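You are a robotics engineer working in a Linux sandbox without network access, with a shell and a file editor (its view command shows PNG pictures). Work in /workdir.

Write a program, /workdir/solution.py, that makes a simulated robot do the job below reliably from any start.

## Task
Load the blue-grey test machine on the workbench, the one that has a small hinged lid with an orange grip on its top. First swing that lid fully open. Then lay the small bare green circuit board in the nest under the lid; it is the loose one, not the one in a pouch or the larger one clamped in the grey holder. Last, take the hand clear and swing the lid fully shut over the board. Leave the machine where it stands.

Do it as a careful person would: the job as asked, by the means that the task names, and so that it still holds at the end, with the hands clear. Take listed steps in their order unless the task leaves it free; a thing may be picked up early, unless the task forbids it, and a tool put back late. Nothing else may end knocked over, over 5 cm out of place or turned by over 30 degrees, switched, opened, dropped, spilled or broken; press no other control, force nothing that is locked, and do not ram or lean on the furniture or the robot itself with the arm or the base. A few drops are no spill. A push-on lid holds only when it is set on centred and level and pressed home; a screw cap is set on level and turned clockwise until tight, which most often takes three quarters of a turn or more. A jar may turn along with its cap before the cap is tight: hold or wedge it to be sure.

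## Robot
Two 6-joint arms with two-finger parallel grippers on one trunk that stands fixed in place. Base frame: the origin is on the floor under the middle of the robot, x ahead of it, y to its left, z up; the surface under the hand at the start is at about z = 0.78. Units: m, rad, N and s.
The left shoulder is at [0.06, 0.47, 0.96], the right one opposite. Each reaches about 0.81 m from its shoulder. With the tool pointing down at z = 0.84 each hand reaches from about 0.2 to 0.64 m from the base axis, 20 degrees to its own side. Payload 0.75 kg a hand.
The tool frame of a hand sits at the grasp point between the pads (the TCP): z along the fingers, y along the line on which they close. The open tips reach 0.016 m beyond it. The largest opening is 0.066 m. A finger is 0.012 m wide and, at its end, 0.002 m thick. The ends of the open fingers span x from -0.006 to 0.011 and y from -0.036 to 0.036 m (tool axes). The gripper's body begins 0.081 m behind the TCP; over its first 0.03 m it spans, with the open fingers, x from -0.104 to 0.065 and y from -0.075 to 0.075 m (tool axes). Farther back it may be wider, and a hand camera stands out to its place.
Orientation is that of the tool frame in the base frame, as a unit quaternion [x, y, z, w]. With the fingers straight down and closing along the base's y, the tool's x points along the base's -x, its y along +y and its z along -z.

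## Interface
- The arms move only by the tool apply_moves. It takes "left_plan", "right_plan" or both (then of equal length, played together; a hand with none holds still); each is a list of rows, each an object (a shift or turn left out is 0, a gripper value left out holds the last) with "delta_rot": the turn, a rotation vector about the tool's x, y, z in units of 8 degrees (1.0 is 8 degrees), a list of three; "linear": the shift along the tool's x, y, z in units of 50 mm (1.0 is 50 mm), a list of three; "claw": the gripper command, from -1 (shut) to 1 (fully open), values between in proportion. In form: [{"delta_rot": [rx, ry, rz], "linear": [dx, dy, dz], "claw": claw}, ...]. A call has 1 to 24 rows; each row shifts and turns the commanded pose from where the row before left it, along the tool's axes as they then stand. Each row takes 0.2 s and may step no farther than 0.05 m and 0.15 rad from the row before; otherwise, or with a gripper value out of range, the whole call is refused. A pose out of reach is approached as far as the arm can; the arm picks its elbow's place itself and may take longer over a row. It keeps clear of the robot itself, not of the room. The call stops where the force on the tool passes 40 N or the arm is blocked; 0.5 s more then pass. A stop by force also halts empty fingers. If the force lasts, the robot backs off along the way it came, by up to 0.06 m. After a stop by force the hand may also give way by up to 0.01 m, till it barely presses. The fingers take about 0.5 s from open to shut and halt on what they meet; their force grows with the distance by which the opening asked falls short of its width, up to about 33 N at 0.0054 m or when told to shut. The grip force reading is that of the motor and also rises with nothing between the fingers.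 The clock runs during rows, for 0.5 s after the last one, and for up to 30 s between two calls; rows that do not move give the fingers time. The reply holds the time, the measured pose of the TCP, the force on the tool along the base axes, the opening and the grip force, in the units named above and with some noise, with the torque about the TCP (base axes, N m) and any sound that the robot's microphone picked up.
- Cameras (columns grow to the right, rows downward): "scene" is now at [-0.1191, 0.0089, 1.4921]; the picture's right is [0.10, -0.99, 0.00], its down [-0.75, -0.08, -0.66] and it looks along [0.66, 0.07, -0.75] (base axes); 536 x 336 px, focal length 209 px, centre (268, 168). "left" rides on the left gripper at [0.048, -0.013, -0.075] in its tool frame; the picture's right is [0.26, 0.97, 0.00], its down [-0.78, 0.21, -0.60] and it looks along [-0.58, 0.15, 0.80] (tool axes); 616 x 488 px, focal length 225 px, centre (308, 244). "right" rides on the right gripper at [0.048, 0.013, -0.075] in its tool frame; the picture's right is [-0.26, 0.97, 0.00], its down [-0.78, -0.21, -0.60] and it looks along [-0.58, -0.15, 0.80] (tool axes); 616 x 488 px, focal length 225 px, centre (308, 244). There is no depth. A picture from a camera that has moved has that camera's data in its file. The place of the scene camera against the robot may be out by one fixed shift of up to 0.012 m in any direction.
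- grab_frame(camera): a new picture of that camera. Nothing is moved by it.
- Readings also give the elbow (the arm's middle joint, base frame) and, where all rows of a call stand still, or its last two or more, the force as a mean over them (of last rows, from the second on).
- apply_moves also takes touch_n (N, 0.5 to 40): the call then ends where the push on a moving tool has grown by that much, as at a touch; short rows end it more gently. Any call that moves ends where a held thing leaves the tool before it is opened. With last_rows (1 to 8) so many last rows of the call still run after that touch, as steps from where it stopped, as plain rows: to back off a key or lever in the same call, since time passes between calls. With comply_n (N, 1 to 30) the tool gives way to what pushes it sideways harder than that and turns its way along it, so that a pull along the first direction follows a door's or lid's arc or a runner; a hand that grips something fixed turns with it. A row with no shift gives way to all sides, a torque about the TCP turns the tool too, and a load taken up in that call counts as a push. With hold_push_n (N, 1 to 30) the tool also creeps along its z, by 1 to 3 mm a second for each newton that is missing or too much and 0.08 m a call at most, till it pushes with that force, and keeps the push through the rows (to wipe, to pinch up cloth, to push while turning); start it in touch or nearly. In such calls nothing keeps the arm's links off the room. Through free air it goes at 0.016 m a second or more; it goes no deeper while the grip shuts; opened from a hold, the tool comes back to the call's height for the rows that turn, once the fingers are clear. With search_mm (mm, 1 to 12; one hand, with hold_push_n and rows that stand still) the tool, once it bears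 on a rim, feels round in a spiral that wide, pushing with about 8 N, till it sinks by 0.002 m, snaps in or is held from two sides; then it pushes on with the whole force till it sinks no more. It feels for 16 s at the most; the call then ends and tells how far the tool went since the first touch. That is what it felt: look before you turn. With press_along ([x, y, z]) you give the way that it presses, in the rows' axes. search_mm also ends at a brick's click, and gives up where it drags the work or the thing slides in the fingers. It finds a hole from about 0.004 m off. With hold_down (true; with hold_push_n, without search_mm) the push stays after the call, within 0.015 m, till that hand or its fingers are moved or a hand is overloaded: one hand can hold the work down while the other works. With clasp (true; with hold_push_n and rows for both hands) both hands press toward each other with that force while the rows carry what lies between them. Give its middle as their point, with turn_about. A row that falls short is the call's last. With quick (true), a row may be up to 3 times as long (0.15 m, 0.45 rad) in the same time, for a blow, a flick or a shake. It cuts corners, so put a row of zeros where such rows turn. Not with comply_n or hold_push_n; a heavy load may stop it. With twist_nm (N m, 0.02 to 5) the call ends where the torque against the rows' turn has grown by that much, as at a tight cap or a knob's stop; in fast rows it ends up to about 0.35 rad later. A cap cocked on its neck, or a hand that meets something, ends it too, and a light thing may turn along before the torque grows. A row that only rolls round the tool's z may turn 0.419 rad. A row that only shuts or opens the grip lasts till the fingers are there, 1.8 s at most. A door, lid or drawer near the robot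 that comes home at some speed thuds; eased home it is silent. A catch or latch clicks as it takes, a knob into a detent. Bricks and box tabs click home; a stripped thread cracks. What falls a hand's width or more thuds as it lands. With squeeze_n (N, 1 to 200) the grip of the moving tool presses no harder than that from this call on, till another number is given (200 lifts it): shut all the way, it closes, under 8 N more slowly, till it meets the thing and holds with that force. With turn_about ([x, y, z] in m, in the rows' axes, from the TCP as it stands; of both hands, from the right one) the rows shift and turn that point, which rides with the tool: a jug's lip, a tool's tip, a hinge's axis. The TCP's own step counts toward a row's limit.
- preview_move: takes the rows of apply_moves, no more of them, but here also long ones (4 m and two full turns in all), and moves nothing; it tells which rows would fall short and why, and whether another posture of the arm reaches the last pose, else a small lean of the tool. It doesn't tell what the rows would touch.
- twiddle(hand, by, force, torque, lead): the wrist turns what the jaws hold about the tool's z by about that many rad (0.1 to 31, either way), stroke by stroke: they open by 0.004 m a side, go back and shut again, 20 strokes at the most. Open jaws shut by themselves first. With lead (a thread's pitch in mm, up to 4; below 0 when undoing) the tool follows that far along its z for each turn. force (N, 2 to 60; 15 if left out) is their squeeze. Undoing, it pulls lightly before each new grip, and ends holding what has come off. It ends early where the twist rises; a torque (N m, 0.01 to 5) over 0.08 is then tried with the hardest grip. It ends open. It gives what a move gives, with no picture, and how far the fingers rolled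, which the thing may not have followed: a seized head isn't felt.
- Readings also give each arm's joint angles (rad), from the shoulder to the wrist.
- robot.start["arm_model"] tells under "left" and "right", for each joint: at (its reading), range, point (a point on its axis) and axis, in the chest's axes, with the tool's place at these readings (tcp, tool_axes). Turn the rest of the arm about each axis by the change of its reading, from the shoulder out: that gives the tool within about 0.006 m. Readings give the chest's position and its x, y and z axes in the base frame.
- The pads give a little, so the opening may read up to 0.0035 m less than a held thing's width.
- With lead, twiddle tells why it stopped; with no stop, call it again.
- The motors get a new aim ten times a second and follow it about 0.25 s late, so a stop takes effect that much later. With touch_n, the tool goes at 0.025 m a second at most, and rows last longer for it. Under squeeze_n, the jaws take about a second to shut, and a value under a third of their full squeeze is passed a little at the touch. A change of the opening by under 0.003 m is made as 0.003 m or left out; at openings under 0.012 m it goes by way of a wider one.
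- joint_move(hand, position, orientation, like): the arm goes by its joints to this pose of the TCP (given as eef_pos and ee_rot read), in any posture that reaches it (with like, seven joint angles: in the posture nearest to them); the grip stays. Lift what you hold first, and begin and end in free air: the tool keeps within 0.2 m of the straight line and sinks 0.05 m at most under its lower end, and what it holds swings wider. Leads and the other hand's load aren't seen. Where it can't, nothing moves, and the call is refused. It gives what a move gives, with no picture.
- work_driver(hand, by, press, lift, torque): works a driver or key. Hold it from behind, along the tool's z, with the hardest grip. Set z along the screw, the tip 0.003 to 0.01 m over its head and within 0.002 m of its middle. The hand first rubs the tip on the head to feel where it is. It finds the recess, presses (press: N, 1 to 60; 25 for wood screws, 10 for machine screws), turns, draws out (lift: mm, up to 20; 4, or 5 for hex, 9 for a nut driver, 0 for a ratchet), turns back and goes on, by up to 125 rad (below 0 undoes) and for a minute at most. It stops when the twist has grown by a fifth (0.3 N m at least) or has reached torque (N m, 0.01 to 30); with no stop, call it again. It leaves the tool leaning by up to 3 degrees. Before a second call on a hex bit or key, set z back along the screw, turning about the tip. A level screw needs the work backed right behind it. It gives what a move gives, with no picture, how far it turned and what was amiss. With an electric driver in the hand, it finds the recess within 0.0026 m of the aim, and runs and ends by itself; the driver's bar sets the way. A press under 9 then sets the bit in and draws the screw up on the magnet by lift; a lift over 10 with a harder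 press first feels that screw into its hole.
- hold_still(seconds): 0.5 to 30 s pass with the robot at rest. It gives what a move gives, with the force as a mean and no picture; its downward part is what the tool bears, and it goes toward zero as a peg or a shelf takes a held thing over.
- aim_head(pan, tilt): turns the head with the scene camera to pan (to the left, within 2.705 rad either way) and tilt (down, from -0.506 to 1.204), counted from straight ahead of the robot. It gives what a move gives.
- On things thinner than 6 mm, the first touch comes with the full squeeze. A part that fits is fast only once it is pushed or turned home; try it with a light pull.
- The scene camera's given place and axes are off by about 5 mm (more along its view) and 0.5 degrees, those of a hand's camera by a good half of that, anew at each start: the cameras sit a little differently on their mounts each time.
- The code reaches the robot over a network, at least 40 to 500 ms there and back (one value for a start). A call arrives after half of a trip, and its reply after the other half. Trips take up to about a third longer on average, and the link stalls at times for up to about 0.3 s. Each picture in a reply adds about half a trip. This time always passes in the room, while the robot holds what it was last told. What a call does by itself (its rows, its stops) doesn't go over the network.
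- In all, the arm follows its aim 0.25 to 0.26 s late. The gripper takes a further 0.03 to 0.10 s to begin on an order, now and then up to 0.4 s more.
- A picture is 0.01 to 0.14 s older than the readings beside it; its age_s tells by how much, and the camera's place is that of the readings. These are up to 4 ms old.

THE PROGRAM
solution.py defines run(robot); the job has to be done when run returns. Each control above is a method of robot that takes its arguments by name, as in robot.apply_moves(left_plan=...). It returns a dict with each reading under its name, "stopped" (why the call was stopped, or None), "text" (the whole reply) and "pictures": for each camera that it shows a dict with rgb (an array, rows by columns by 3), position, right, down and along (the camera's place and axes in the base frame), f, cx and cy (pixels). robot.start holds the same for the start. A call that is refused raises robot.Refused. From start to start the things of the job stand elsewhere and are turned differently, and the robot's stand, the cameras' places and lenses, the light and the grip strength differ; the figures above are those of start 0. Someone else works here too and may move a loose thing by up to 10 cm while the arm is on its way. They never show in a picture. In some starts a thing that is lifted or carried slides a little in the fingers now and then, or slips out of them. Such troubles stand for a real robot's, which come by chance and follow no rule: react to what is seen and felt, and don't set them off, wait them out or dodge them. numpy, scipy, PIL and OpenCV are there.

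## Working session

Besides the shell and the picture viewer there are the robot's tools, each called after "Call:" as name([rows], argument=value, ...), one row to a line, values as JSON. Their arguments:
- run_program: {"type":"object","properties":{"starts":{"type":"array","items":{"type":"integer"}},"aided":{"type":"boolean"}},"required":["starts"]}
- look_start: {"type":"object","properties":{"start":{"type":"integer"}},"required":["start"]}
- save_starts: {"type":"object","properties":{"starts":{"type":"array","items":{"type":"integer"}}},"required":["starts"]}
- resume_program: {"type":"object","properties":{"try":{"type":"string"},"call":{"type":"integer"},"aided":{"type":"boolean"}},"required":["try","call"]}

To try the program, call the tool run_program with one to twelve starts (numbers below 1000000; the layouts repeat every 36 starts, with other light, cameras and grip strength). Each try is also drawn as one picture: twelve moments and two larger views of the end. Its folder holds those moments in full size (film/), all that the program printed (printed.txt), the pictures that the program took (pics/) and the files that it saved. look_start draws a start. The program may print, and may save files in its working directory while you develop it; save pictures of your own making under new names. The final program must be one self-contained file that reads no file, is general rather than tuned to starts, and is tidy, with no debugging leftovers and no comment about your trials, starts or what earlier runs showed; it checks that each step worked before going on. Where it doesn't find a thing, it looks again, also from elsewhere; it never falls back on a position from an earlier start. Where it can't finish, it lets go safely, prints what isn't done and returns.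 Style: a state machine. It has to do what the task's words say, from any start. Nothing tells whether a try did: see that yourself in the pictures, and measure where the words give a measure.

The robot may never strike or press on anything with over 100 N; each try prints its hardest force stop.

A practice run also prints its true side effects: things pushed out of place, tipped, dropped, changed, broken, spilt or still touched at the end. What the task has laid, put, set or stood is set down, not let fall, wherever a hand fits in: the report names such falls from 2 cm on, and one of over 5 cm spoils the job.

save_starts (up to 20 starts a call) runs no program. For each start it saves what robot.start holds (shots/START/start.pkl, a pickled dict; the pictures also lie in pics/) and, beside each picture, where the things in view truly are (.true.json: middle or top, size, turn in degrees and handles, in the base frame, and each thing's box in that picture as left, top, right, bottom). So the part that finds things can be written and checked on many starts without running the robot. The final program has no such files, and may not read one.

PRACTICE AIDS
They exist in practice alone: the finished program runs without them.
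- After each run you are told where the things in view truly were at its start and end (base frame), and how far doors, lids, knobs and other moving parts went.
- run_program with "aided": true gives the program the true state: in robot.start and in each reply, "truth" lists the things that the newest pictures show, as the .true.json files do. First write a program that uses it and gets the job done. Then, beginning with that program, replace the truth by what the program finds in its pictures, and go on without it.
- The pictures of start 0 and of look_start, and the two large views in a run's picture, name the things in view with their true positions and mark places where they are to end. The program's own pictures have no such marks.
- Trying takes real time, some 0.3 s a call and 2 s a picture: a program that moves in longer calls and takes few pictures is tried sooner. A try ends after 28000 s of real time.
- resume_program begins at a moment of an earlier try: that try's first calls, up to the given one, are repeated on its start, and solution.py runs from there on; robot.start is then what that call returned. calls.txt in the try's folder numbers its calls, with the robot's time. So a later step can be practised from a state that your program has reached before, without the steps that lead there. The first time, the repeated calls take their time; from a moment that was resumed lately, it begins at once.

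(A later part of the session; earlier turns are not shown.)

Call:
run_program(starts=[0,5,16,21,24,31], aided=true)

```text
start 0: the program ran to its end; ended at 201 s after 114 calls; force stops 0; side effects: none; picture: runs/013_start0/film.png
truly, at the start (base frame, m): tester lid middle [0.399, 0.002, 0.84], turned to -0.0 degrees (shut 0.0, open 95.0); radio module middle [0.413, -0.278, 0.785], turned 110.0 degrees; tester nest top [0.408, 0.002, 0.817], turned -90.0 degrees; tester pressure plate middle [0.408, 0.002, 0.826], slid to -0.0 (shut 0.0, open 0.012); test button middle [0.378, -0.068, 0.816], slid to -0.0 (shut 0.0, open 0.002); voltage dial middle [0.43, -0.072, 0.823], turned to 0.0 degrees (shut 0.0, open 270.0); module tester middle [0.43, -0.05, 0.818], turned -90.0 degrees; tester power switch middle [0.428, -0.122, 0.828], turned to -0.0 degrees (shut 0.0, open 50.0); flash button middle [0.378, -0.108, 0.816], slid to -0.0 (shut 0.0, open 0.002); clock module middle [0.38, -0.35, 0.785], turned -70.0 degrees; unsealed pouch middle [0.565, -0.23, 0.786], turned -92.0 degrees; unsealed pouch middle [0.565, -0.32, 0.786], turned -87.0 degrees; relay module middle [0.55, 0.05, 0.789], turned -102.0 degrees; relay module middle [0.56, 0.11, 0.789], turned -85.0 degrees; breadboard middle [0.575, -0.153, 0.784], turned -83.0 degrees; index card middle [0.54, -0.43, 0.78], turned -87.0 degrees
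truly, at the end (base frame, m): tester lid middle [0.403, 0.004, 0.84], turned to -0.0 degrees (shut 0.0, open 95.0); radio module middle [0.419, 0.003, 0.822], turned 88.0 degrees; tester nest top [0.412, 0.004, 0.817], turned -92.0 degrees; clock module middle [0.38, -0.35, 0.785], turned -70.0 degrees; flash button middle [0.379, -0.105, 0.816], slid to -0.0 (shut 0.0, open 0.002); tester power switch middle [0.429, -0.121, 0.828], turned to -0.0 degrees (shut 0.0, open 50.0); test button middle [0.38, -0.065, 0.816], slid to -0.0 (shut 0.0, open 0.002); voltage dial middle [0.432, -0.071, 0.823], turned to 0.0 degrees (shut 0.0, open 270.0); unsealed pouch middle [0.565, -0.32, 0.786], turned -87.0 degrees; index card middle [0.54, -0.43, 0.78], turned -87.0 degrees; motor multipack middle [0.572, 0.394, 0.793], turned -90.0 degrees; unsealed pouch middle [0.565, -0.23, 0.786], turned -92.0 degrees; module tester middle [0.433, -0.049, 0.818], turned -92.0 degrees; wifi board multipack middle [0.601, 0.269, 0.791], turned -90.0 degrees; tester pressure plate middle [0.412, 0.004, 0.829], slid to 0.0029 (shut 0.0, open 0.012); solvent tray middle [0.52, -0.564, 0.79], turned -90.0 degrees
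truly, parts that move: tester lid turns from 0 (shut) to 95 (open) degrees: -0 at the start, -0 to 95 on the way, -0 at the end; tester pressure plate slides from 0 (shut) to 12 (open) mm: -0 at the start, -0 to 2.9 on the way, 2.9 at the end; test button slides from 0 (shut) to 2 (open) mm: -0 at the start, -0 to -0 on the way, -0 at the end; voltage dial turns from 0 (shut) to 270 (open) degrees: 0 at the start, 0 to 0 on the way, 0 at the end; tester power switch turns from 0 (shut) to 50 (open) degrees: -0 at the start, -0 to -0 on the way, -0 at the end; flash button slides from 0 (shut) to 2 (open) mm: -0 at the start, -0 to -0 on the way, -0 at the end; small carton flap turns from 0 (shut) to 88 (open) degrees: 0 at the start, 0 to 0 on the way, 0 at the end
PICK_BOARD: the board is not where it was
PASS_BOARD: the right arm was stopped: stopped in row 16 (right hand): the held thing left the tool; the commanded pose is now the measured one
Done.

start 5: the program ran to its end; ended at 174 s after 91 calls; force stops 0; side effects: none; picture: runs/013_start5/film.png
truly, at the start (base frame, m): tester lid middle [0.399, 0.102, 0.84], turned to -0.0 degrees (shut 0.0, open 95.0); radio module middle [0.287, -0.174, 0.785], turned -77.0 degrees; tester nest top [0.408, 0.102, 0.817], turned -90.0 degrees; tester power switch middle [0.428, -0.022, 0.828], turned to -0.0 degrees (shut 0.0, open 50.0); flash button middle [0.378, -0.008, 0.816], slid to -0.0 (shut 0.0, open 0.002); tester pressure plate middle [0.408, 0.102, 0.826], slid to -0.0 (shut 0.0, open 0.012); test button middle [0.378, 0.032, 0.816], slid to -0.0 (shut 0.0, open 0.002); voltage dial middle [0.43, 0.028, 0.823], turned to 0.0 degrees (shut 0.0, open 270.0); module tester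 middle [0.43, 0.05, 0.818], turned -90.0 degrees; clock module middle [0.38, -0.25, 0.785], turned -70.0 degrees; relay module middle [0.55, 0.15, 0.789], turned -102.0 degrees; relay module middle [0.56, 0.21, 0.789], turned -85.0 degrees; unsealed pouch middle [0.565, -0.13, 0.786], turned -92.0 degrees; breadboard middle [0.575, -0.053, 0.784], turned -83.0 degrees; unsealed pouch middle [0.565, -0.22, 0.786], turned -87.0 degrees; module tester cord middle [0.632, 0.014, 0.809]
truly, at the end (base frame, m): tester lid middle [0.399, 0.102, 0.84], turned to 0.0 degrees (shut 0.0, open 95.0); tester nest top [0.408, 0.102, 0.817], turned -90.0 degrees; clock module middle [0.38, -0.25, 0.785], turned -70.0 degrees; tester pressure plate middle [0.408, 0.102, 0.829], slid to 0.0029 (shut 0.0, open 0.012); index card middle [0.54, -0.33, 0.78], turned -87.0 degrees; solvent tray middle [0.52, -0.464, 0.79], turned -90.0 degrees; test button middle [0.378, 0.032, 0.816], slid to -0.0 (shut 0.0, open 0.002); unsealed pouch middle [0.565, -0.22, 0.786], turned -87.0 degrees; module tester middle [0.43, 0.05, 0.818], turned -90.0 degrees; relay module middle [0.56, 0.21, 0.789], turned -85.0 degrees; voltage dial middle [0.43, 0.028, 0.823], turned to 0.0 degrees (shut 0.0, open 270.0); tester power switch middle [0.428, -0.022, 0.828], turned to -0.0 degrees (shut 0.0, open 50.0); flash button middle [0.378, -0.008, 0.816], slid to -0.0 (shut 0.0, open 0.002); wifi board multipack middle [0.601, 0.369, 0.791], turned -90.0 degrees; clamped circuit board middle [0.6, -0.45, 0.796], turned -90.0 degrees; motor multipack middle [0.572, 0.494, 0.793], turned -90.0 degrees
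truly, parts that move: tester lid turns from 0 (shut) to 95 (open) degrees: -0 at the start, -0 to 95 on the way, 0 at the end; tester power switch turns from 0 (shut) to 50 (open) degrees: -0 at the start, -0 to -0 on the way, -0 at the end; flash button slides from 0 (shut) to 2 (open) mm: -0 at the start, -0 to -0 on the way, -0 at the end; tester pressure plate slides from 0 (shut) to 12 (open) mm: -0 at the start, -0 to 2.9 on the way, 2.9 at the end; test button slides from 0 (shut) to 2 (open) mm: -0 at the start, -0 to -0 on the way, -0 at the end; voltage dial turns from 0 (shut) to 270 (open) degrees: 0 at the start, 0 to 0 on the way, 0 at the end; small carton flap turns from 0 (shut) to 88 (open) degrees: 0 at the start, 0 to 0 on the way, 0 at the end; sealer arm turns from -28 (shut) to 0 (open) degrees: -28 at the start, -28 to -28 on the way, -28 at the end
Done.

start 16: the program ran to its end; ended at 232 s after 117 calls; force stops 0; side effects: none; picture: runs/013_start16/film.png
truly, at the start (base frame, m): tester lid middle [0.399, 0.052, 0.84], turned to -0.0 degrees (shut 0.0, open 95.0); radio module middle [0.342, -0.183, 0.785], turned 179.0 degrees; tester nest top [0.408, 0.052, 0.817], turned -90.0 degrees; tester pressure plate middle [0.408, 0.052, 0.826], slid to -0.0 (shut 0.0, open 0.012); test button middle [0.378, -0.018, 0.816], slid to -0.0 (shut 0.0, open 0.002); module tester middle [0.43, 0.0, 0.818], turned -90.0 degrees; voltage dial middle [0.43, -0.022, 0.823], turned to 0.0 degrees (shut 0.0, open 270.0); relay module middle [0.56, 0.16, 0.789], turned -85.0 degrees; tester power switch middle [0.428, -0.072, 0.828], turned to -0.0 degrees (shut 0.0, open 50.0); flash button middle [0.378, -0.058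, 0.816], slid to -0.0 (shut 0.0, open 0.002); relay module middle [0.55, 0.1, 0.789], turned -102.0 degrees; wifi board multipack middle [0.601, 0.319, 0.791], turned -90.0 degrees; clock module middle [0.38, -0.3, 0.785], turned -70.0 degrees; unsealed pouch middle [0.565, -0.18, 0.786], turned -92.0 degrees; motor multipack middle [0.572, 0.444, 0.793], turned -90.0 degrees; unsealed pouch middle [0.565, -0.27, 0.786], turned -87.0 degrees
truly, at the end (base frame, m): tester lid middle [0.393, 0.056, 0.84], turned to 0.0 degrees (shut 0.0, open 95.0); tester nest top [0.402, 0.056, 0.817], turned -90.0 degrees; clock module middle [0.38, -0.3, 0.785], turned -70.0 degrees; tester pressure plate middle [0.402, 0.056, 0.829], slid to 0.0029 (shut 0.0, open 0.012); flash button middle [0.373, -0.054, 0.816], slid to -0.0 (shut 0.0, open 0.002); index card middle [0.54, -0.38, 0.78], turned -87.0 degrees; tester power switch middle [0.423, -0.068, 0.828], turned to -0.0 degrees (shut 0.0, open 50.0); unsealed pouch middle [0.565, -0.27, 0.786], turned -87.0 degrees; solvent tray middle [0.52, -0.514, 0.79], turned -90.0 degrees; test button middle [0.372, -0.014, 0.816], slid to -0.0 (shut 0.0, open 0.002); unsealed pouch middle [0.565, -0.18, 0.786], turned -92.0 degrees; motor multipack middle [0.572, 0.444, 0.793], turned -90.0 degrees; voltage dial middle [0.424, -0.018, 0.823], turned to 0.0 degrees (shut 0.0, open 270.0); wifi board multipack middle [0.601, 0.319, 0.791], turned -90.0 degrees; relay module middle [0.56, 0.16, 0.789], turned -85.0 degrees; module tester middle [0.424, 0.004, 0.818], turned -90.0 degrees
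truly, parts that move: tester lid turns from 0 (shut) to 95 (open) degrees: -0 at the start, -0 to 95 on the way, 0 at the end; tester pressure plate slides from 0 (shut) to 12 (open) mm: -0 at the start, -0 to 2.9 on the way, 2.9 at the end; test button slides from 0 (shut) to 2 (open) mm: -0 at the start, -0 to -0 on the way, -0 at the end; voltage dial turns from 0 (shut) to 270 (open) degrees: 0 at the start, 0 to 0 on the way, 0 at the end; tester power switch turns from 0 (shut) to 50 (open) degrees: -0 at the start, -0 to -0 on the way, -0 at the end; flash button slides from 0 (shut) to 2 (open) mm: -0 at the start, -0 to -0 on the way, -0 at the end
PASS_BOARD: the right arm was stopped: stopped in row 7 (right hand): the held thing left the tool; the commanded pose is now the measured one
SHUT_LID: the left arm was stopped: stopped in row 16 (left hand): the held thing left the tool; the commanded pose is now the measured one
Done.

start 21: the program ran to its end; ended at 300 s after 197 calls; force stops 1, the hardest at 40 N; side effects: none; picture: runs/013_start21/film.png
truly, at the start (base frame, m): tester lid middle [0.399, 0.052, 0.84], turned to -0.0 degrees (shut 0.0, open 95.0); radio module middle [0.409, -0.202, 0.785], turned -20.0 degrees; tester nest top [0.408, 0.052, 0.817], turned -90.0 degrees; flash button middle [0.378, -0.058, 0.816], slid to -0.0 (shut 0.0, open 0.002); test button middle [0.378, -0.018, 0.816], slid to -0.0 (shut 0.0, open 0.002); voltage dial middle [0.43, -0.022, 0.823], turned to 0.0 degrees (shut 0.0, open 270.0); clock module middle [0.38, -0.3, 0.785], turned -70.0 degrees; module tester middle [0.43, 0.0, 0.818], turned -90.0 degrees; tester pressure plate middle [0.408, 0.052, 0.826], slid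 to -0.0 (shut 0.0, open 0.012); unsealed pouch middle [0.565, -0.18, 0.786], turned -92.0 degrees; unsealed pouch middle [0.565, -0.27, 0.786], turned -87.0 degrees; breadboard middle [0.575, -0.103, 0.784], turned -83.0 degrees; index card middle [0.54, -0.38, 0.78], turned -87.0 degrees; module tester cord middle [0.632, -0.036, 0.809]; relay module middle [0.55, 0.1, 0.789], turned -102.0 degrees; relay module middle [0.56, 0.16, 0.789], turned -85.0 degrees
truly, at the end (base frame, m): tester lid middle [0.453, 0.053, 0.89], turned to 95.0 degrees (shut 0.0, open 95.0); radio module middle [0.409, -0.202, 0.785], turned -20.0 degrees; tester nest top [0.407, 0.053, 0.817], turned -90.0 degrees; clock module middle [0.38, -0.3, 0.785], turned -70.0 degrees; flash button middle [0.377, -0.057, 0.816], slid to -0.0 (shut 0.0, open 0.002); tester power switch middle [0.427, -0.071, 0.828], turned to -0.0 degrees (shut 0.0, open 50.0); tester pressure plate middle [0.438, 0.053, 0.882], slid to -0.0 (shut 0.0, open 0.012); index card middle [0.54, -0.38, 0.78], turned -87.0 degrees; unsealed pouch middle [0.565, -0.27, 0.786], turned -87.0 degrees; solvent tray middle [0.52, -0.514, 0.79], turned -90.0 degrees; test button middle [0.377, -0.017, 0.816], slid to -0.0 (shut 0.0, open 0.002); unsealed pouch middle [0.565, -0.18, 0.786], turned -92.0 degrees; voltage dial middle [0.429, -0.021, 0.823], turned to 0.0 degrees (shut 0.0, open 270.0); motor multipack middle [0.572, 0.444, 0.793], turned -90.0 degrees; wifi board multipack middle [0.601, 0.319, 0.791], turned -90.0 degrees; relay module middle [0.56, 0.16, 0.789], turned -85.0 degrees
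truly, parts that move: tester lid turns from 0 (shut) to 95 (open) degrees: -0 at the start, -0 to 95 on the way, 95 at the end; flash button slides from 0 (shut) to 2 (open) mm: -0 at the start, -0 to -0 on the way, -0 at the end; test button slides from 0 (shut) to 2 (open) mm: -0 at the start, -0 to -0 on the way, -0 at the end; voltage dial turns from 0 (shut) to 270 (open) degrees: 0 at the start, 0 to 0 on the way, 0 at the end; tester pressure plate slides from 0 (shut) to 12 (open) mm: -0 at the start, -0 to -0 on the way, -0 at the end; tester power switch turns from 0 (shut) to 50 (open) degrees: -0 at the start, -0 to -0 on the way, -0 at the end; small carton flap turns from 0 (shut) to 88 (open) degrees: 0 at the start, 0 to 0 on the way, 0 at the end
PICK_BOARD: something is under the fingers
PICK_BOARD: something is under the fingers
PICK_BOARD: something is under the fingers
PICK_BOARD: something is under the fingers
PICK_BOARD: something is under the fingers
PICK_BOARD: something is under the fingers
PICK_BOARD: something is under the fingers
PICK_BOARD: something is under the fingers
PICK_BOARD: something is under the fingers
PICK_BOARD: something is under the fingers
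PICK_BOARD: something is under the fingers
PICK_BOARD: something is under the fingers
Not done: lay the board in the nest; shut the lid.

start 24: the program ran to its end; ended at 194 s after 109 calls; force stops 0; side effects: none; picture: runs/013_start24/film.png
truly, at the start (base frame, m): tester lid middle [0.399, 0.102, 0.84], turned to -0.0 degrees (shut 0.0, open 95.0); radio module middle [0.39, -0.149, 0.785], turned -3.0 degrees; tester nest top [0.408, 0.102, 0.817], turned -90.0 degrees; tester power switch middle [0.428, -0.022, 0.828], turned to -0.0 degrees (shut 0.0, open 50.0); flash button middle [0.378, -0.008, 0.816], slid to -0.0 (shut 0.0, open 0.002); tester pressure plate middle [0.408, 0.102, 0.826], slid to -0.0 (shut 0.0, open 0.012); test button middle [0.378, 0.032, 0.816], slid to -0.0 (shut 0.0, open 0.002); voltage dial middle [0.43, 0.028, 0.823], turned to 0.0 degrees (shut 0.0, open 270.0); clock module middle [0.38, -0.25, 0.785], turned -70.0 degrees; module tester middle [0.43, 0.05, 0.818], turned -90.0 degrees; unsealed pouch middle [0.565, -0.13, 0.786], turned -92.0 degrees; unsealed pouch middle [0.565, -0.22, 0.786], turned -87.0 degrees; breadboard middle [0.575, -0.053, 0.784], turned -83.0 degrees; relay module middle [0.55, 0.15, 0.789], turned -102.0 degrees; relay module middle [0.56, 0.21, 0.789], turned -85.0 degrees; index card middle [0.54, -0.33, 0.78], turned -87.0 degrees
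truly, at the end (base frame, m): tester lid middle [0.399, 0.102, 0.84], turned to 0.0 degrees (shut 0.0, open 95.0); tester nest top [0.408, 0.102, 0.817], turned -90.0 degrees; clock module middle [0.38, -0.25, 0.785], turned -70.0 degrees; tester pressure plate middle [0.408, 0.102, 0.829], slid to 0.0029 (shut 0.0, open 0.012); index card middle [0.54, -0.33, 0.78], turned -87.0 degrees; solvent tray middle [0.52, -0.464, 0.79], turned -90.0 degrees; test button middle [0.378, 0.032, 0.816], slid to -0.0 (shut 0.0, open 0.002); module tester middle [0.43, 0.05, 0.818], turned -90.0 degrees; relay module middle [0.56, 0.21, 0.789], turned -85.0 degrees; unsealed pouch middle [0.565, -0.22, 0.786], turned -87.0 degrees; voltage dial middle [0.43, 0.028, 0.823], turned to 0.0 degrees (shut 0.0, open 270.0); wifi board multipack middle [0.601, 0.369, 0.791], turned -90.0 degrees; tester power switch middle [0.428, -0.022, 0.828], turned to -0.0 degrees (shut 0.0, open 50.0); flash button middle [0.378, -0.008, 0.816], slid to -0.0 (shut 0.0, open 0.002); motor multipack middle [0.572, 0.494, 0.793], turned -90.0 degrees; clamped circuit board middle [0.6, -0.45, 0.796], turned -90.0 degrees
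truly, parts that move: tester lid turns from 0 (shut) to 95 (open) degrees: -0 at the start, -0 to 95 on the way, 0 at the end; tester power switch turns from 0 (shut) to 50 (open) degrees: -0 at the start, -0 to -0 on the way, -0 at the end; flash button slides from 0 (shut) to 2 (open) mm: -0 at the start, -0 to -0 on the way, -0 at the end; tester pressure plate slides from 0 (shut) to 12 (open) mm: -0 at the start, -0 to 2.9 on the way, 2.9 at the end; test button slides from 0 (shut) to 2 (open) mm: -0 at the start, -0 to -0 on the way, -0 at the end; voltage dial turns from 0 (shut) to 270 (open) degrees: 0 at the start, 0 to 0 on the way, 0 at the end; sprung holder jaw slides from 0 (shut) to 10 (open) mm: -0.2 at the start, -0.2 to -0.2 on the way, -0.2 at the end; small carton flap turns from 0 (shut) to 88 (open) degrees: 0 at the start, 0 to 0 on the way, 0 at the end
SHUT_LID: the left arm was stopped: stopped in row 7 (left hand): the held thing left the tool; the commanded pose is now the measured one
Done.

start 31: the program ran to its end; ended at 169 s after 101 calls; force stops 0; side effects: none; picture: runs/013_start31/film.png
truly, at the start (base frame, m): tester lid middle [0.399, 0.002, 0.84], turned to -0.0 degrees (shut 0.0, open 95.0); radio module middle [0.474, -0.33, 0.785], turned -173.0 degrees; tester nest top [0.408, 0.002, 0.817], turned -90.0 degrees; tester pressure plate middle [0.408, 0.002, 0.826], slid to -0.0 (shut 0.0, open 0.012); test button middle [0.378, -0.068, 0.816], slid to -0.0 (shut 0.0, open 0.002); voltage dial middle [0.43, -0.072, 0.823], turned to 0.0 degrees (shut 0.0, open 270.0); module tester middle [0.43, -0.05, 0.818], turned -90.0 degrees; flash button middle [0.378, -0.108, 0.816], slid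 to -0.0 (shut 0.0, open 0.002); tester power switch middle [0.428, -0.122, 0.828], turned to -0.0 degrees (shut 0.0, open 50.0); relay module middle [0.55, 0.05, 0.789], turned -102.0 degrees; relay module middle [0.56, 0.11, 0.789], turned -85.0 degrees; clock module middle [0.38, -0.35, 0.785], turned -70.0 degrees; module tester cord middle [0.632, -0.086, 0.809]; wifi board multipack middle [0.601, 0.269, 0.791], turned -90.0 degrees; breadboard middle [0.575, -0.153, 0.784], turned -83.0 degrees; unsealed pouch middle [0.565, -0.23, 0.786], turned -92.0 degrees
truly, at the end (base frame, m): tester lid middle [0.399, 0.003, 0.84], turned to -0.0 degrees (shut 0.0, open 95.0); radio module middle [0.413, 0.003, 0.822], turned 89.0 degrees; tester nest top [0.409, 0.003, 0.817], turned -91.0 degrees; clock module middle [0.38, -0.35, 0.785], turned -70.0 degrees; flash button middle [0.378, -0.107, 0.816], slid to -0.0 (shut 0.0, open 0.002); tester power switch middle [0.428, -0.121, 0.828], turned to -0.0 degrees (shut 0.0, open 50.0); test button middle [0.378, -0.067, 0.816], slid to -0.0 (shut 0.0, open 0.002); voltage dial middle [0.43, -0.071, 0.823], turned to 0.0 degrees (shut 0.0, open 270.0); unsealed pouch middle [0.565, -0.32, 0.786], turned -87.0 degrees; index card middle [0.54, -0.43, 0.78], turned -87.0 degrees; unsealed pouch middle [0.565, -0.23, 0.786], turned -92.0 degrees; module tester middle [0.43, -0.049, 0.818], turned -91.0 degrees; motor multipack middle [0.572, 0.394, 0.793], turned -90.0 degrees; tester pressure plate middle [0.409, 0.003, 0.829], slid to 0.0029 (shut 0.0, open 0.012); wifi board multipack middle [0.601, 0.269, 0.791], turned -90.0 degrees; solvent tray middle [0.52, -0.564, 0.79], turned -90.0 degrees
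truly, parts that move: tester lid turns from 0 (shut) to 95 (open) degrees: -0 at the start, -0 to 95 on the way, -0 at the end; tester pressure plate slides from 0 (shut) to 12 (open) mm: -0 at the start, -0 to 2.9 on the way, 2.9 at the end; test button slides from 0 (shut) to 2 (open) mm: -0 at the start, -0 to -0 on the way, -0 at the end; voltage dial turns from 0 (shut) to 270 (open) degrees: 0 at the start, 0 to 0 on the way, 0 at the end; flash button slides from 0 (shut) to 2 (open) mm: -0 at the start, -0 to -0 on the way, -0 at the end; tester power switch turns from 0 (shut) to 50 (open) degrees: -0 at the start, -0 to -0 on the way, -0 at the end; small carton flap turns from 0 (shut) to 88 (open) degrees: 0 at the start, 0 to 0 on the way, 0 at the end
SHUT_LID: the left arm was stopped: stopped in row 9 (left hand): the held thing left the tool; the commanded pose is now the measured one
Done.
```

```bash
cd /workdir; sed -n '/== FIND_BOARD/,$p' runs/013_start21/debug.txt | grep -v TRUE | head -60 | cut -c1-200
```

```text
== FIND_BOARD call 22 t 36.0
   [23 t41.4] left -> [ 270.  329. 1000.] miss [-2.5 -0.6  3.3 -1.  -0.6  0.1] w 65.7 F [10.8, -8.5, 2.8]
   [25 t47.8] right -> [371.  -55.3 925. ] miss [-1.6  1.7 -1.   0.2  0.1 -0.1] w 66.0 F [2.3, 2.4, 5.6]
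   mount right share 0.89 [-2.1 -0.5  5.  -0.   0.3 -0.6]
   [26] sight right machine share 0.88 n 360 lid 95.5 innov [-7.1 11.8 -9.6  1.9  1.4  2.9] dhand [ 1.1 -4.4  9.8 -1.9 -1.4 -2.8] err [ 1.1 -4.4  9.8 -1.9 -1.4 -2.8] at [427.3  -4.2 779.6] yaw -0.8 0.
   [26] sight right machine share 0.85 n 356 lid 53.7 innov [ 0.6 -0.1 -0.3  0.1  0.   0. ] dhand [-0.3  0.2  0.2 -0.   0.  -0. ] err [ 0.8 -4.2 10.  -1.9 -1.4 -2.9] at [427.   -4.1 779.8] yaw -0.8 0.
   LID MEASURED 53.7
   [27 t51.9] right -> [ 406. -208.  950.] miss [-2.9  2.4 -2.3  0.4 -0.   0.2] w 66.0 F [11.3, 9.9, -0.9]
   [28] sight right machine share 0.89 n 132 lid 53.7 innov [-0.4  5.   4.4  1.  -0.4  0.2] dhand [ 0.7 -2.1 -0.9 -0.9  0.4 -0.2] err [-2.4 -7.1  7.1 -3.7  0.1 -2.5] at [426.7  -4.  780. ] yaw -0.8 0.
   [28] sight right board share 1.00 n 110 lid 0.0 innov [-0.4  0.7  0.7 -0.1  0.1  3.6] dhand [ 0.1 -0.2 -0.6  0.1  0.  -0. ] err [-2.4 -7.3  6.5 -3.5  0.2 -2.5] at [ 403.9 -207.6  780. ] yaw 69.6 0.
   in_nest False [   2.1 -255.8  -37.     0.     0.    70.4]
== PICK_BOARD call 28 t 51.9
   [29 t59.0] right -> [ 403.9 -207.6  860. ] miss [ 2.5  1.1  2.   0.4 -0.1 -0.4] w 66.0 F [2.6, 0.8, 4.9]
   [30 t59.8] right -> [ 403.9 -207.6  860. ] miss [ 1.2  0.6  0.4  0.3 -0.   0.1] w 66.0 F [11.7, 8.2, -1.0]
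   [31] sight right machine share 0.64 n 337 lid 53.7 innov [ 4.2  6.7  0.7  0.4  0.2 -0.3] dhand [-3.4 -6.1  0.5 -0.4 -0.1  0.3] err [ -6.  -12.    7.   -3.7  -0.1  -1.5] at [426.7  -3.9 779.9] yaw -
   [31] sight right board share 0.99 n 110 lid 0.0 innov [-1.5 -0.2  0.7  0.   0.1  3.7] dhand [ 0.1  0.  -0.6  0.1 -0.1  0. ] err [ -5.9 -11.9   6.3  -3.6  -0.1  -1.5] at [ 404.7 -209.3  780. ] yaw 6
   [33 t63.7] right -> [ 404.7 -209.3  798. ] miss [ 1.1  0.4 -0.8  0.2 -0.   0.4] w 38.1 F [3.7, 2.7, 5.1]
   [34] sight right machine share 0.52 n 143 lid 53.7 innov [ 0.8  1.3 -0.8 -0.3  0.4 -0.2] dhand [0. 0. 0. 0. 0. 0.] err [ -6.3 -10.8   6.5  -3.4   0.   -1.1]  0.3s
   [34] sight right board share 0.98 n 110 lid 0.0 innov [-0.7  0.  -0.2  0.  -0.2  3.8] dhand [-0.  -0.1  0.2 -0.1  0.1  0. ] err [ -6.3 -10.9   6.7  -3.5   0.1  -1.1] at [ 405.3 -209.   780. ] yaw 6
   [35 t65.8] right -> [ 405.3 -209.   792. ] miss [-0.   0.7  0.6  0.1  0.1  0.5] w 38.1 F [3.5, 1.7, 4.7]
   [36 t67.0] right -> [ 405.3 -209.   778.5] miss [ 0.7  0.8  8.   0.1 -0.2  0.4] w 38.7 F [-8.0, -5.7, 18.4]
   [37 t68.0] right -> [ 405.3 -209.   775.5] miss [ 0.7  0.8 10.9  0.1 -0.2  0.4] w 38.7 F [-2.1, -2.5, 24.9]
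   SET DOWN at 6.4
PICK_BOARD: something is under the fingers
   [39 t70.4] right -> [ 409.9 -210.   827. ] miss [-2.1 -1.5 -4.5 -0.3  0.5 -0.5] w 48.7 F [-0.6, 1.1, -7.8]
== FIND_BOARD call 39 t 70.4
   [40 t73.0] right -> [ 405.3 -209.   950. ] miss [ 0.2 -2.4 -0.5 -0.2  0.4  0.2] w 48.7 F [0.4, 0.4, -8.5]
   [42] sight right machine share 0.89 n 132 lid 53.7 innov [-3.1 -5.  -2.8 -0.4 -0.   0.1] dhand [ 2.5  3.6  1.1  0.5 -0.  -0.2] err [-2.2 -7.9  7.5 -3.5  0.2 -2.4] at [426.7  -4.1 779.9] yaw -0.8 0.
   [42] sight right board share 0.99 n 110 lid 0.0 innov [-1.6  1.   1.  -0.2  0.2  3.6] dhand [ 0.2 -0.4 -1.   0.2  0.1 -0. ] err [-2.  -8.3  6.5 -3.3  0.3 -2.4] at [ 404.2 -207.8  780. ] yaw 69.5 0.
   in_nest False [   2.4 -256.1  -37.     0.     0.    70.4]
== PICK_BOARD call 42 t 74.2
   [43 t81.0] right -> [ 404.2 -207.8  860. ] miss [-1.   1.   0.4 -0.1  0.1 -0.1] w 65.7 F [2.4, 0.4, 5.7]
   [44] sight right machine share 0.65 n 311 lid 54.1 innov [ 2.5  3.5  0.1  0.3 -0.1 -0.1] dhand [-2.  -3.   0.9 -0.3  0.2  0.1] err [ -5.8 -12.4   7.6  -3.5   0.   -1.7] at [426.7  -4.  779.9] yaw -
   [44] sight right board share 0.99 n 110 lid 0.0 innov [-1.6  0.2  0.7 -0.   0.1  3.7] dhand [ 0.1  0.  -0.6  0.1 -0.   0. ] err [ -5.7 -12.4   7.   -3.4  -0.   -1.7] at [ 404.6 -209.5  780. ] yaw 6
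   [46 t84.7] right -> [ 404.6 -209.5  798. ] miss [-1.1  1.1  0.4  0.1  0.2  0.5] w 37.8 F [1.8, 3.4, 5.4]
   [47] sight right machine share 0.52 n 156 lid 53.7 innov [ 1.7  1.1 -0.  -0.1  0.5 -0.3] dhand [0. 0. 0. 0. 0. 0.] err [ -6.3 -11.4   7.1  -3.2   0.2  -1.3]  0.4s
   [47] sight right board share 0.99 n 110 lid 0.0 innov [-0.9 -0.2 -0.1  0.  -0.1  3.6] dhand [-0.1 -0.   0.1 -0.1  0.  -0. ] err [ -6.4 -11.5   7.2  -3.3   0.2  -1.3] at [ 405.4 -209.5  780. ] yaw 6
   [48 t86.9] right -> [ 405.4 -209.5  792. ] miss [-0.9  0.9 -0.6  0.3 -0.1  0.1] w 37.8 F [1.1, 1.1, 5.0]
   [49 t88.1] right -> [ 405.4 -209.5  778.5] miss [ 0.   0.9  8.5  0.5 -0.3 -0.1] w 38.4 F [-0.8, -0.9, 20.9]
   [50 t89.1] right -> [ 405.4 -209.5  775.5] miss [ 0.3  0.8 11.6  0.3 -0.2 -0. ] w 38.7 F [-15.6, -13.9, 24.2]
   SET DOWN at 7.1
PICK_BOARD: something is under the fingers
   [52 t91.3] right -> [ 410.2 -210.7  827.2] miss [ 0.9  1.3 -2.3 -0.2  0.1 -0.3] w 48.7 F [-1.0, -0.3, -8.3]
== FIND_BOARD call 52 t 91.3
   [53 t93.9] right -> [ 405.4 -209.5  950. ] miss [ 0.4 -3.  -0.9 -0.1 -0.1 -0.2] w 48.7 F [0.2, 0.0, -8.5]
   [55] sight right machine share 0.90 n 125 lid 53.7 innov [-1.7 -2.8 -0.7 -0.1 -0.1  0. ] dhand [ 1.7  2.4  0.4  0.1  0.  -0. ] err [-1.8 -8.   7.2 -3.4  0.4 -2.4] at [426.7  -4.1 780. ] yaw -0.8 0.
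   [55] sight right board share 1.00 n 110 lid 0.0 innov [-2.7  0.7  1.1 -0.2  0.2  3.6] dhand [ 0.3 -0.5 -1.1  0.3  0.1 -0. ] err [-1.5 -8.5  6.1 -3.2  0.5 -2.4] at [ 404.  -207.8  780. ] yaw 69.6 0.
   in_nest False [   2.2 -256.   -37.     0.     0.    70.4]
== PICK_BOARD call 55 t 95.5
   [56 t101.5] right -> [ 404.  -207.8  860. ] miss [-1.2  0.5  1.2  0.  -0.1 -0. ] w 65.7 F [3.4, 1.2, 5.1]
   [57] sight right machine share 1.00 n 31 lid 53.7 innov [ 2.3 -0.8  0.3  0.   0.1 -0.4] dhand [0. 0. 0. 0. 0. 0.] err [-0.7 -7.5  6.3 -2.8  0.6 -1.7]  0.1s
   [57] sight right board share 0.98 n 110 lid 0.0 innov [-0.8  1.3  0.9 -0.2  0.   3.4] dhand [ 0.4 -0.2 -0.8  0.1  0.2 -0. ] err [-0.4 -7.7  5.5 -2.7  0.8 -1.7] at [ 405.1 -208.5  780. ] yaw 69.4 0.
   [59 t104.9] right -> [ 405.1 -208.5  798. ] miss [-0.6  2.1  0.4  0.2  0.   0.3] w 57.7 F [2.5, 1.4, 5.6]
   [60] sight right machine share 1.00 n 16 lid 53.7 innov [ 1.4 -0.7 -0.6 -0.1  0.4 -0.5] dhand [0. 0. 0. 0. 0. 0.] err [-0.9 -6.9  5.7 -2.4  1.  -1.4]  0.1s
   [60] sight right board share 0.95 n 110 lid 0.0 innov [-0.4  1.1 -1.1 -0.3 -0.2  3.4] dhand [ 0.3  0.   1.  -0.   0.4 -0. ] err [-0.6 -6.9  6.7 -2.5  1.3 -1.4] at [ 406.7 -208.9  780. ] yaw 69.4 0.
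   [61 t106.7] right -> [ 406.7 -208.9  792. ] miss [-1.5  0.7 -0.8 -0.1  0.3  0. ] w 57.7 F [0.0, -0.2, 4.7]
   [62 t107.5] right -> [ 406.7 -208.9  792. ] miss [-1.1 -0.5 -2.7 -0.  -0.1  0. ] w 57.7 F [13.8, 10.2, -5.5]
   [63 t108.3] right -> [ 406.7 -208.9  792. ] miss [-0.5  0.6 -0.9  0.1  0.1 -0.1] w 57.7 F [-2.2, 0.4, -8.9]
   [64 t109.5] right -> [ 406.7 -208.9  778.5] miss [ 1.   0.4  8.2  0.2 -0.1  0.2] w 56.7 F [-6.5, -3.8, 21.1]
   [65 t110.5] right -> [ 406.7 -208.9  775.5] miss [ 1.1  0.5 11.   0.2 -0.1  0.2] w 56.7 F [-4.3, -3.2, 26.9]
```

```bash
cd /workdir; for s in 16 24; do sed -n '/== CHECK_NEST/,$p' runs/013_start$s/debug.txt | sed 's/TRUE board.*lid/TRUE lid/' | cut -c1-170; done
```

```text
== CHECK_NEST call 89 t 173.2
   [90 t174.9] left -> [376.8  55.2 925. ] miss [-1.1 -0.6  1.7 -0.1 -0.3 -0.1] w 32.4 F [-0.7, 1.5, -8.8]
      TRUE lid 95.0
   [92] sight left machine share 0.63 n 418 lid 58.0 innov [ 0.6 -0.7 -0.2 -0.2 -0.4  0.1] dhand [ 0.2  0.3  0.6  0.2  0.3 -0.1] err [-0.6  0.6  1.4 -0.7  0.2 -2.1] at [4
   [92] sight left machine share 0.75 n 447 lid 94.7 innov [ 0.  -0.  -0.1 -0.1 -0.1  0. ] dhand [ 0.2 -0.1  0.2  0.1  0.1 -0. ] err [-0.5  0.4  1.6 -0.6  0.2 -2.1] at [4
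   LID MEASURED 94.7
   [92] sight left board share 0.99 n 110 lid 0.0 innov [-3.5 -0.3  0.8  1.1 -0.2 -5.3] dhand [ 0.  0. -0. -0.  0. -0.] err [-0.4  0.4  1.5 -0.6  0.2 -2.1] at [411.9  53.
   in_nest True [ 2.  -1.1  0.   0.   0.   1.5]
== SHUT_LID call 92 t 176.4
   [93 t181.4] left -> [376.8  55.2 925. ] miss [-1.4 -0.3  0.1 -0.2  0.1 -0.2] w 66.0 F [1.8, -4.9, 7.1]
      TRUE lid 95.0
   [94] sight left machine share 0.77 n 424 lid 94.8 innov [ 0.2 -0.  -0.1 -0.  -0.1  0. ] dhand [ 0.1 -0.   0.1  0.   0.1 -0. ] err [-0.4  0.5  1.6 -0.6  0.3 -2.1] at [4
   [94] sight left machine share 0.77 n 424 lid 94.8 innov [ 0.  -0.  -0.  -0.  -0.1  0. ] dhand [ 0.1 -0.   0.1  0.   0.  -0. ] err [-0.3  0.5  1.7 -0.6  0.4 -2.1] at [4
   LID MEASURED 94.8
   [95 t185.9] left -> [458.5  54.1 942.6] miss [-0.3  1.9 -3.4  0.   0.4 -0.2] w 66.0 F [-14.8, 19.3, -2.8]
      TRUE lid 95.0
   mount left share 0.97 [ 0.5 -1.2  0.9  0.   0.1 -0.5]
   [96] sight left machine share 0.85 n 284 lid 94.7 innov [-0.9 -0.3  0.2 -0.2  0.2 -0. ] dhand [ 0.4 -0.1  0.1  0.2 -0.2  0. ] err [ 0.1  0.   1.6 -0.3  0.2 -2.2] at [4
   [97 t188.1] left -> [466.2  54.  926.3] miss [ 1.1  0.2 -0.8  0.  -0.  -0.2] w 66.0 F [-13.5, 17.0, -2.1]
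   [98 t189.3] left -> [471.2  53.9 915.5] miss [-1.6  0.6 -2.8  0.6 -0.  -0.2] w 66.0 F [1.2, -3.8, 5.5]
   [99] left shut 12: w 42.0 force 9.5
      text: ['stopped in row 16 (left hand): the held thing left the tool; the commanded pose is now the measured one']
SHUT_LID: the left arm was stopped: stopped in row 16 (left hand): the held thing left the tool; the commanded pose is now the measured one
   [102 t200.1] left -> [381.4  58.6 931.8] miss [ 1.7 -0.6 10.  -1.4 -0.5 -0.2] w 40.0 F [-0.4, 2.2, -9.2]
== SHUT_LID call 102 t 200.1
   [103 t201.4] left -> [376.8  55.2 925. ] miss [ 1.7 -1.2  8.  -1.  -0.6 -0.1] w 40.0 F [-11.9, 18.5, -5.4]
      TRUE lid 43.4
   [105] sight left machine share 0.56 n 433 lid 94.8 innov [-5.3  4.4 -0.1  0.2  0.1  0.6] dhand [ 5.  -3.2 -0.3 -0.3 -0.2 -0.5] err [ 5.  -2.8  1.4 -0.8 -0.  -2.6] at [
   [105] sight left machine share 0.77 n 365 lid 43.0 innov [-0.1  0.2  0.1 -0.1 -0.2  0. ] dhand [ 0.4 -0.1  0.1  0.   0.1 -0. ] err [ 5.4 -2.9  1.5 -0.7  0.1 -2.6] at [
   LID MEASURED 43.0
   [106 t207.9] left -> [389.8  55.  927.8] miss [-1.2 -2.3  7.9 -0.7  0.  -0.1] w 66.0 F [12.2, -18.7, 0.4]
      TRUE lid 43.4
   [107] sight left machine share 0.85 n 343 lid 43.0 innov [-0.6 -0.3  0.1 -0.  -0.2 -0.2] dhand [ 0.7  0.1 -0.   0.   0.1  0.1] err [ 5.2 -3.1  1.5 -0.4  0.4 -2.6] at [
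   [108 t210.3] left -> [397.4  54.9 911.5] miss [-1.6 -2.2  4.3 -0.5 -0.1 -0.2] w 66.0 F [2.1, -4.1, 6.7]
   [109 t211.3] left -> [397.4  54.9 911.5] miss [-0.8 -1.   1.5 -0.1 -0.2 -0.1] w 66.0 F [2.3, -4.3, 6.1]
   [110 t212.8] left -> [402.5  54.8 900.6] miss [ 0.5  2.4 -0.7  0.4 -0.   0.2] w 66.0 F [-1.6, 0.3, 4.7]
   [111] left shut 12: w 30.0 force 10.4
      text: ['heard: click']
   [112 t220.3] left -> [371.7  55.2 840. ] miss [ 1.  -0.2  8.  -0.  -0.4 -0.1] w 30.0 F [-1.0, -0.1, 16.9]
   [114 t223.9] left -> [359.   55.4 867.2] miss [-0.7 -0.2  4.3  0.1  0.1  0.2] w 65.6 F [7.5, -13.6, -4.7]
   [115 t225.5] left -> [376.8  55.2 925. ] miss [ 1.2 -1.8  0.9 -0.2 -0.2  0.4] w 65.6 F [-12.1, 19.1, -4.6]
      TRUE lid 0.0
   [116] sight left machine share 0.79 n 359 lid -0.2 innov [ 0.4  0.3  0.1 -0.  -0.1 -0. ] dhand [-0.1 -0.3 -0.   0.   0.1 -0. ] err [ 5.9 -3.3  1.4 -0.7  0.3 -2.5] at [
   [116] sight left machine share 0.78 n 359 lid -0.1 innov [-0.  0. -0. -0. -0. -0.] dhand [ 0. -0.  0.  0.  0. -0.] err [ 5.9 -3.3  1.4 -0.7  0.3 -2.5] at [431.2   2.5 
   LID MEASURED -0.1
   [117 t231.3] left -> [ 269.9  328.9 1000. ] miss [ 0.1  1.4  4.2 -1.4 -0.6  0.1] w 65.6 F [9.7, -9.0, 3.0]
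Done.
== CHECK_NEST call 80 t 141.6
   [81 t143.1] left -> [370.5 108.8 925. ] miss [-1.7 -1.9 -1.5  0.1 -0.2 -0.1] w 32.2 F [-1.0, 2.1, -9.2]
      TRUE lid 94.7
   [83] sight left machine share 0.61 n 383 lid 49.0 innov [ 1.7 -0.9  0.2 -0.2 -0.5  0. ] dhand [-0.5  0.5  0.4  0.2  0.4 -0. ] err [-2.4 13.3 -0.1  2.4  0.4 -2.5] at [4
   [83] sight left machine share 0.75 n 436 lid 94.5 innov [-0.   0.  -0.1 -0.1 -0.1  0. ] dhand [ 0.2 -0.1  0.1  0.   0.1 -0. ] err [-2.3 13.2  0.1  2.5  0.4 -2.6] at [4
   LID MEASURED 94.5
   [83] sight left board share 1.00 n 110 lid 0.0 innov [-3.7  1.   0.9  1.1 -0.4 -6.7] dhand [ 0.  0. -0. -0.  0. -0.] err [-2.2 13.2  0.   2.4  0.4 -2.6] at [409.8 107.
   in_nest True [ 6.3 -1.4  0.   0.   0.  -0.4]
== SHUT_LID call 83 t 144.4
   [84 t149.0] left -> [370.5 108.8 925. ] miss [ 0.4 -1.5  1.5 -0.1 -0.6  0.4] w 66.0 F [12.3, -16.5, 0.7]
      TRUE lid 94.7
   [85] sight left machine share 0.74 n 426 lid 94.4 innov [-0.   0.2 -0.1 -0.   0.   0. ] dhand [-0.  -0.1  0.1 -0.  -0.  -0. ] err [-2.2 13.1  0.1  2.5  0.4 -2.5] at [4
   [85] sight left machine share 0.75 n 426 lid 94.4 innov [-0.  0. -0. -0.  0.  0.] dhand [-0. -0.  0.  0. -0. -0.] err [-2.2 13.1  0.1  2.5  0.4 -2.5] at [425.2  56.5 7
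   LID MEASURED 94.4
   [86 t153.0] left -> [451.6 108.4 942.8] miss [-0.6 -0.2 -3.6 -0.1  0.2 -0. ] w 66.0 F [-12.5, 14.7, -1.6]
      TRUE lid 94.7
   [87] sight left machine share 0.84 n 305 lid 94.5 innov [-0.3  0.2 -0.3 -0.2 -0.   0.2] dhand [ 0.4 -0.5  0.4  0.1  0.  -0.2] err [-2.1 12.  -0.2  2.8  0.5 -2.4] at [4
   [88 t154.7] left -> [459.2 108.3 926.5] miss [-1.6 -0.7 -2.   0.3 -0.   0.2] w 66.0 F [2.6, -4.6, 5.8]
   [89 t155.6] left -> [459.2 108.3 926.5] miss [ 1.  -1.8  1.  -0.3 -0.   0.1] w 66.0 F [-2.1, 1.3, -8.5]
   [90 t156.6] left -> [459.2 108.3 926.5] miss [ 1.8 -0.8  3.2 -0.4 -0.  -0.1] w 66.0 F [13.0, -15.1, -1.5]
   [91 t157.9] left -> [464.3 108.3 915.6] miss [-0.5  3.4 -2.4  0.3  0.2 -0.1] w 66.0 F [0.5, -0.7, 4.8]
   [92] left shut 12: w 41.8 force 9.6
      text: ['stopped in row 7 (left hand): the held thing left the tool; the commanded pose is now the measured one']
SHUT_LID: the left arm was stopped: stopped in row 7 (left hand): the held thing left the tool; the commanded pose is now the measured one
   [95 t166.2] left -> [412.3 108.4 952.5] miss [ 0.9  1.4  3.7 -0.7 -0.4  0. ] w 39.8 F [1.8, -1.4, -7.1]
== SHUT_LID call 95 t 166.2
   [96 t167.6] left -> [370.5 108.8 925. ] miss [-0.9  3.5  0.6  0.2 -0.4 -0. ] w 39.8 F [2.7, -2.5, 4.4]
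      TRUE lid 71.0
   [98] sight left machine share 0.61 n 421 lid 94.4 innov [ 0.1 -0.5  0.1 -0.  -0.1 -0.1] dhand [ 0.1  0.3 -0.   0.   0.1  0.1] err [-1.8 13.1  0.4  2.5  0.5 -2.6] at [4
   [98] sight left machine share 0.72 n 413 lid 70.9 innov [-0.   0.   0.   0.1 -0.   0. ] dhand [ 0.   0.1 -0.  -0.   0.  -0. ] err [-1.7 13.2  0.4  2.5  0.5 -2.7] at [4
   LID MEASURED 70.9
   [99 t173.1] left -> [418.9 108.6 943.7] miss [ 0.2  0.5 -1.   0.   0.3 -0.4] w 65.8 F [-11.1, 14.3, -2.4]
      TRUE lid 71.0
   [100] sight left machine share 0.83 n 345 lid 71.1 innov [ 0.4  0.2  0.1 -0.1 -0.  -0. ] dhand [-0.3 -0.4 -0.1  0.1  0.   0. ] err [-1.9 12.4 -0.   2.8  0.5 -2.3] at [
   [101 t174.9] left -> [426.5 108.5 927.4] miss [-0.4  0.8  0.6 -0.1 -0.4 -0.5] w 65.8 F [2.0, -4.6, 7.3]
   [102 t176.2] left -> [431.6 108.5 916.5] miss [-1.5  0.1 -3.  -0.1  0.2  0. ] w 65.8 F [-10.6, 11.8, -0.3]
   [103] left shut 12: w 29.8 force 10.0
      text: ['heard: click']
   [104 t184.9] left -> [365.4 108.9 840. ] miss [ 1.2 -0.1  7.5  0.  -0.9 -0. ] w 29.9 F [-1.4, -2.0, 16.5]
   [106 t187.4] left -> [352.7 108.9 867.2] miss [ 0.4 -0.5  4.8 -0.4 -0.5 -0. ] w 65.9 F [8.6, -13.8, -4.2]
   [107 t188.7] left -> [370.5 108.8 925. ] miss [-1.3 -0.6 -2.2 -0.1 -0.1 -0.2] w 65.9 F [-10.1, 15.1, -3.7]
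      TRUE lid 0.0
   [108] sight left machine share 0.73 n 371 lid -0.3 innov [-1.   0.6 -0.   0.2  0.1 -0. ] dhand [ 0.7 -0.3 -0.2 -0.1 -0.1  0. ] err [-1.3 12.6  0.1  2.4  0.4 -2.6] at [
   [108] sight left machine share 0.73 n 371 lid -0.3 innov [-0. -0.  0.  0.  0. -0.] dhand [ 0.  0. -0. -0. -0.  0.] err [-1.3 12.7  0.   2.4  0.4 -2.6] at [425.2  56.5 
   LID MEASURED -0.3
   [109 t194.2] left -> [ 270.1  329.  1000. ] miss [-3.3  1.2  4.7 -1.2 -0.5 -0.2] w 65.9 F [9.6, -6.8, 2.7]
Done.
```

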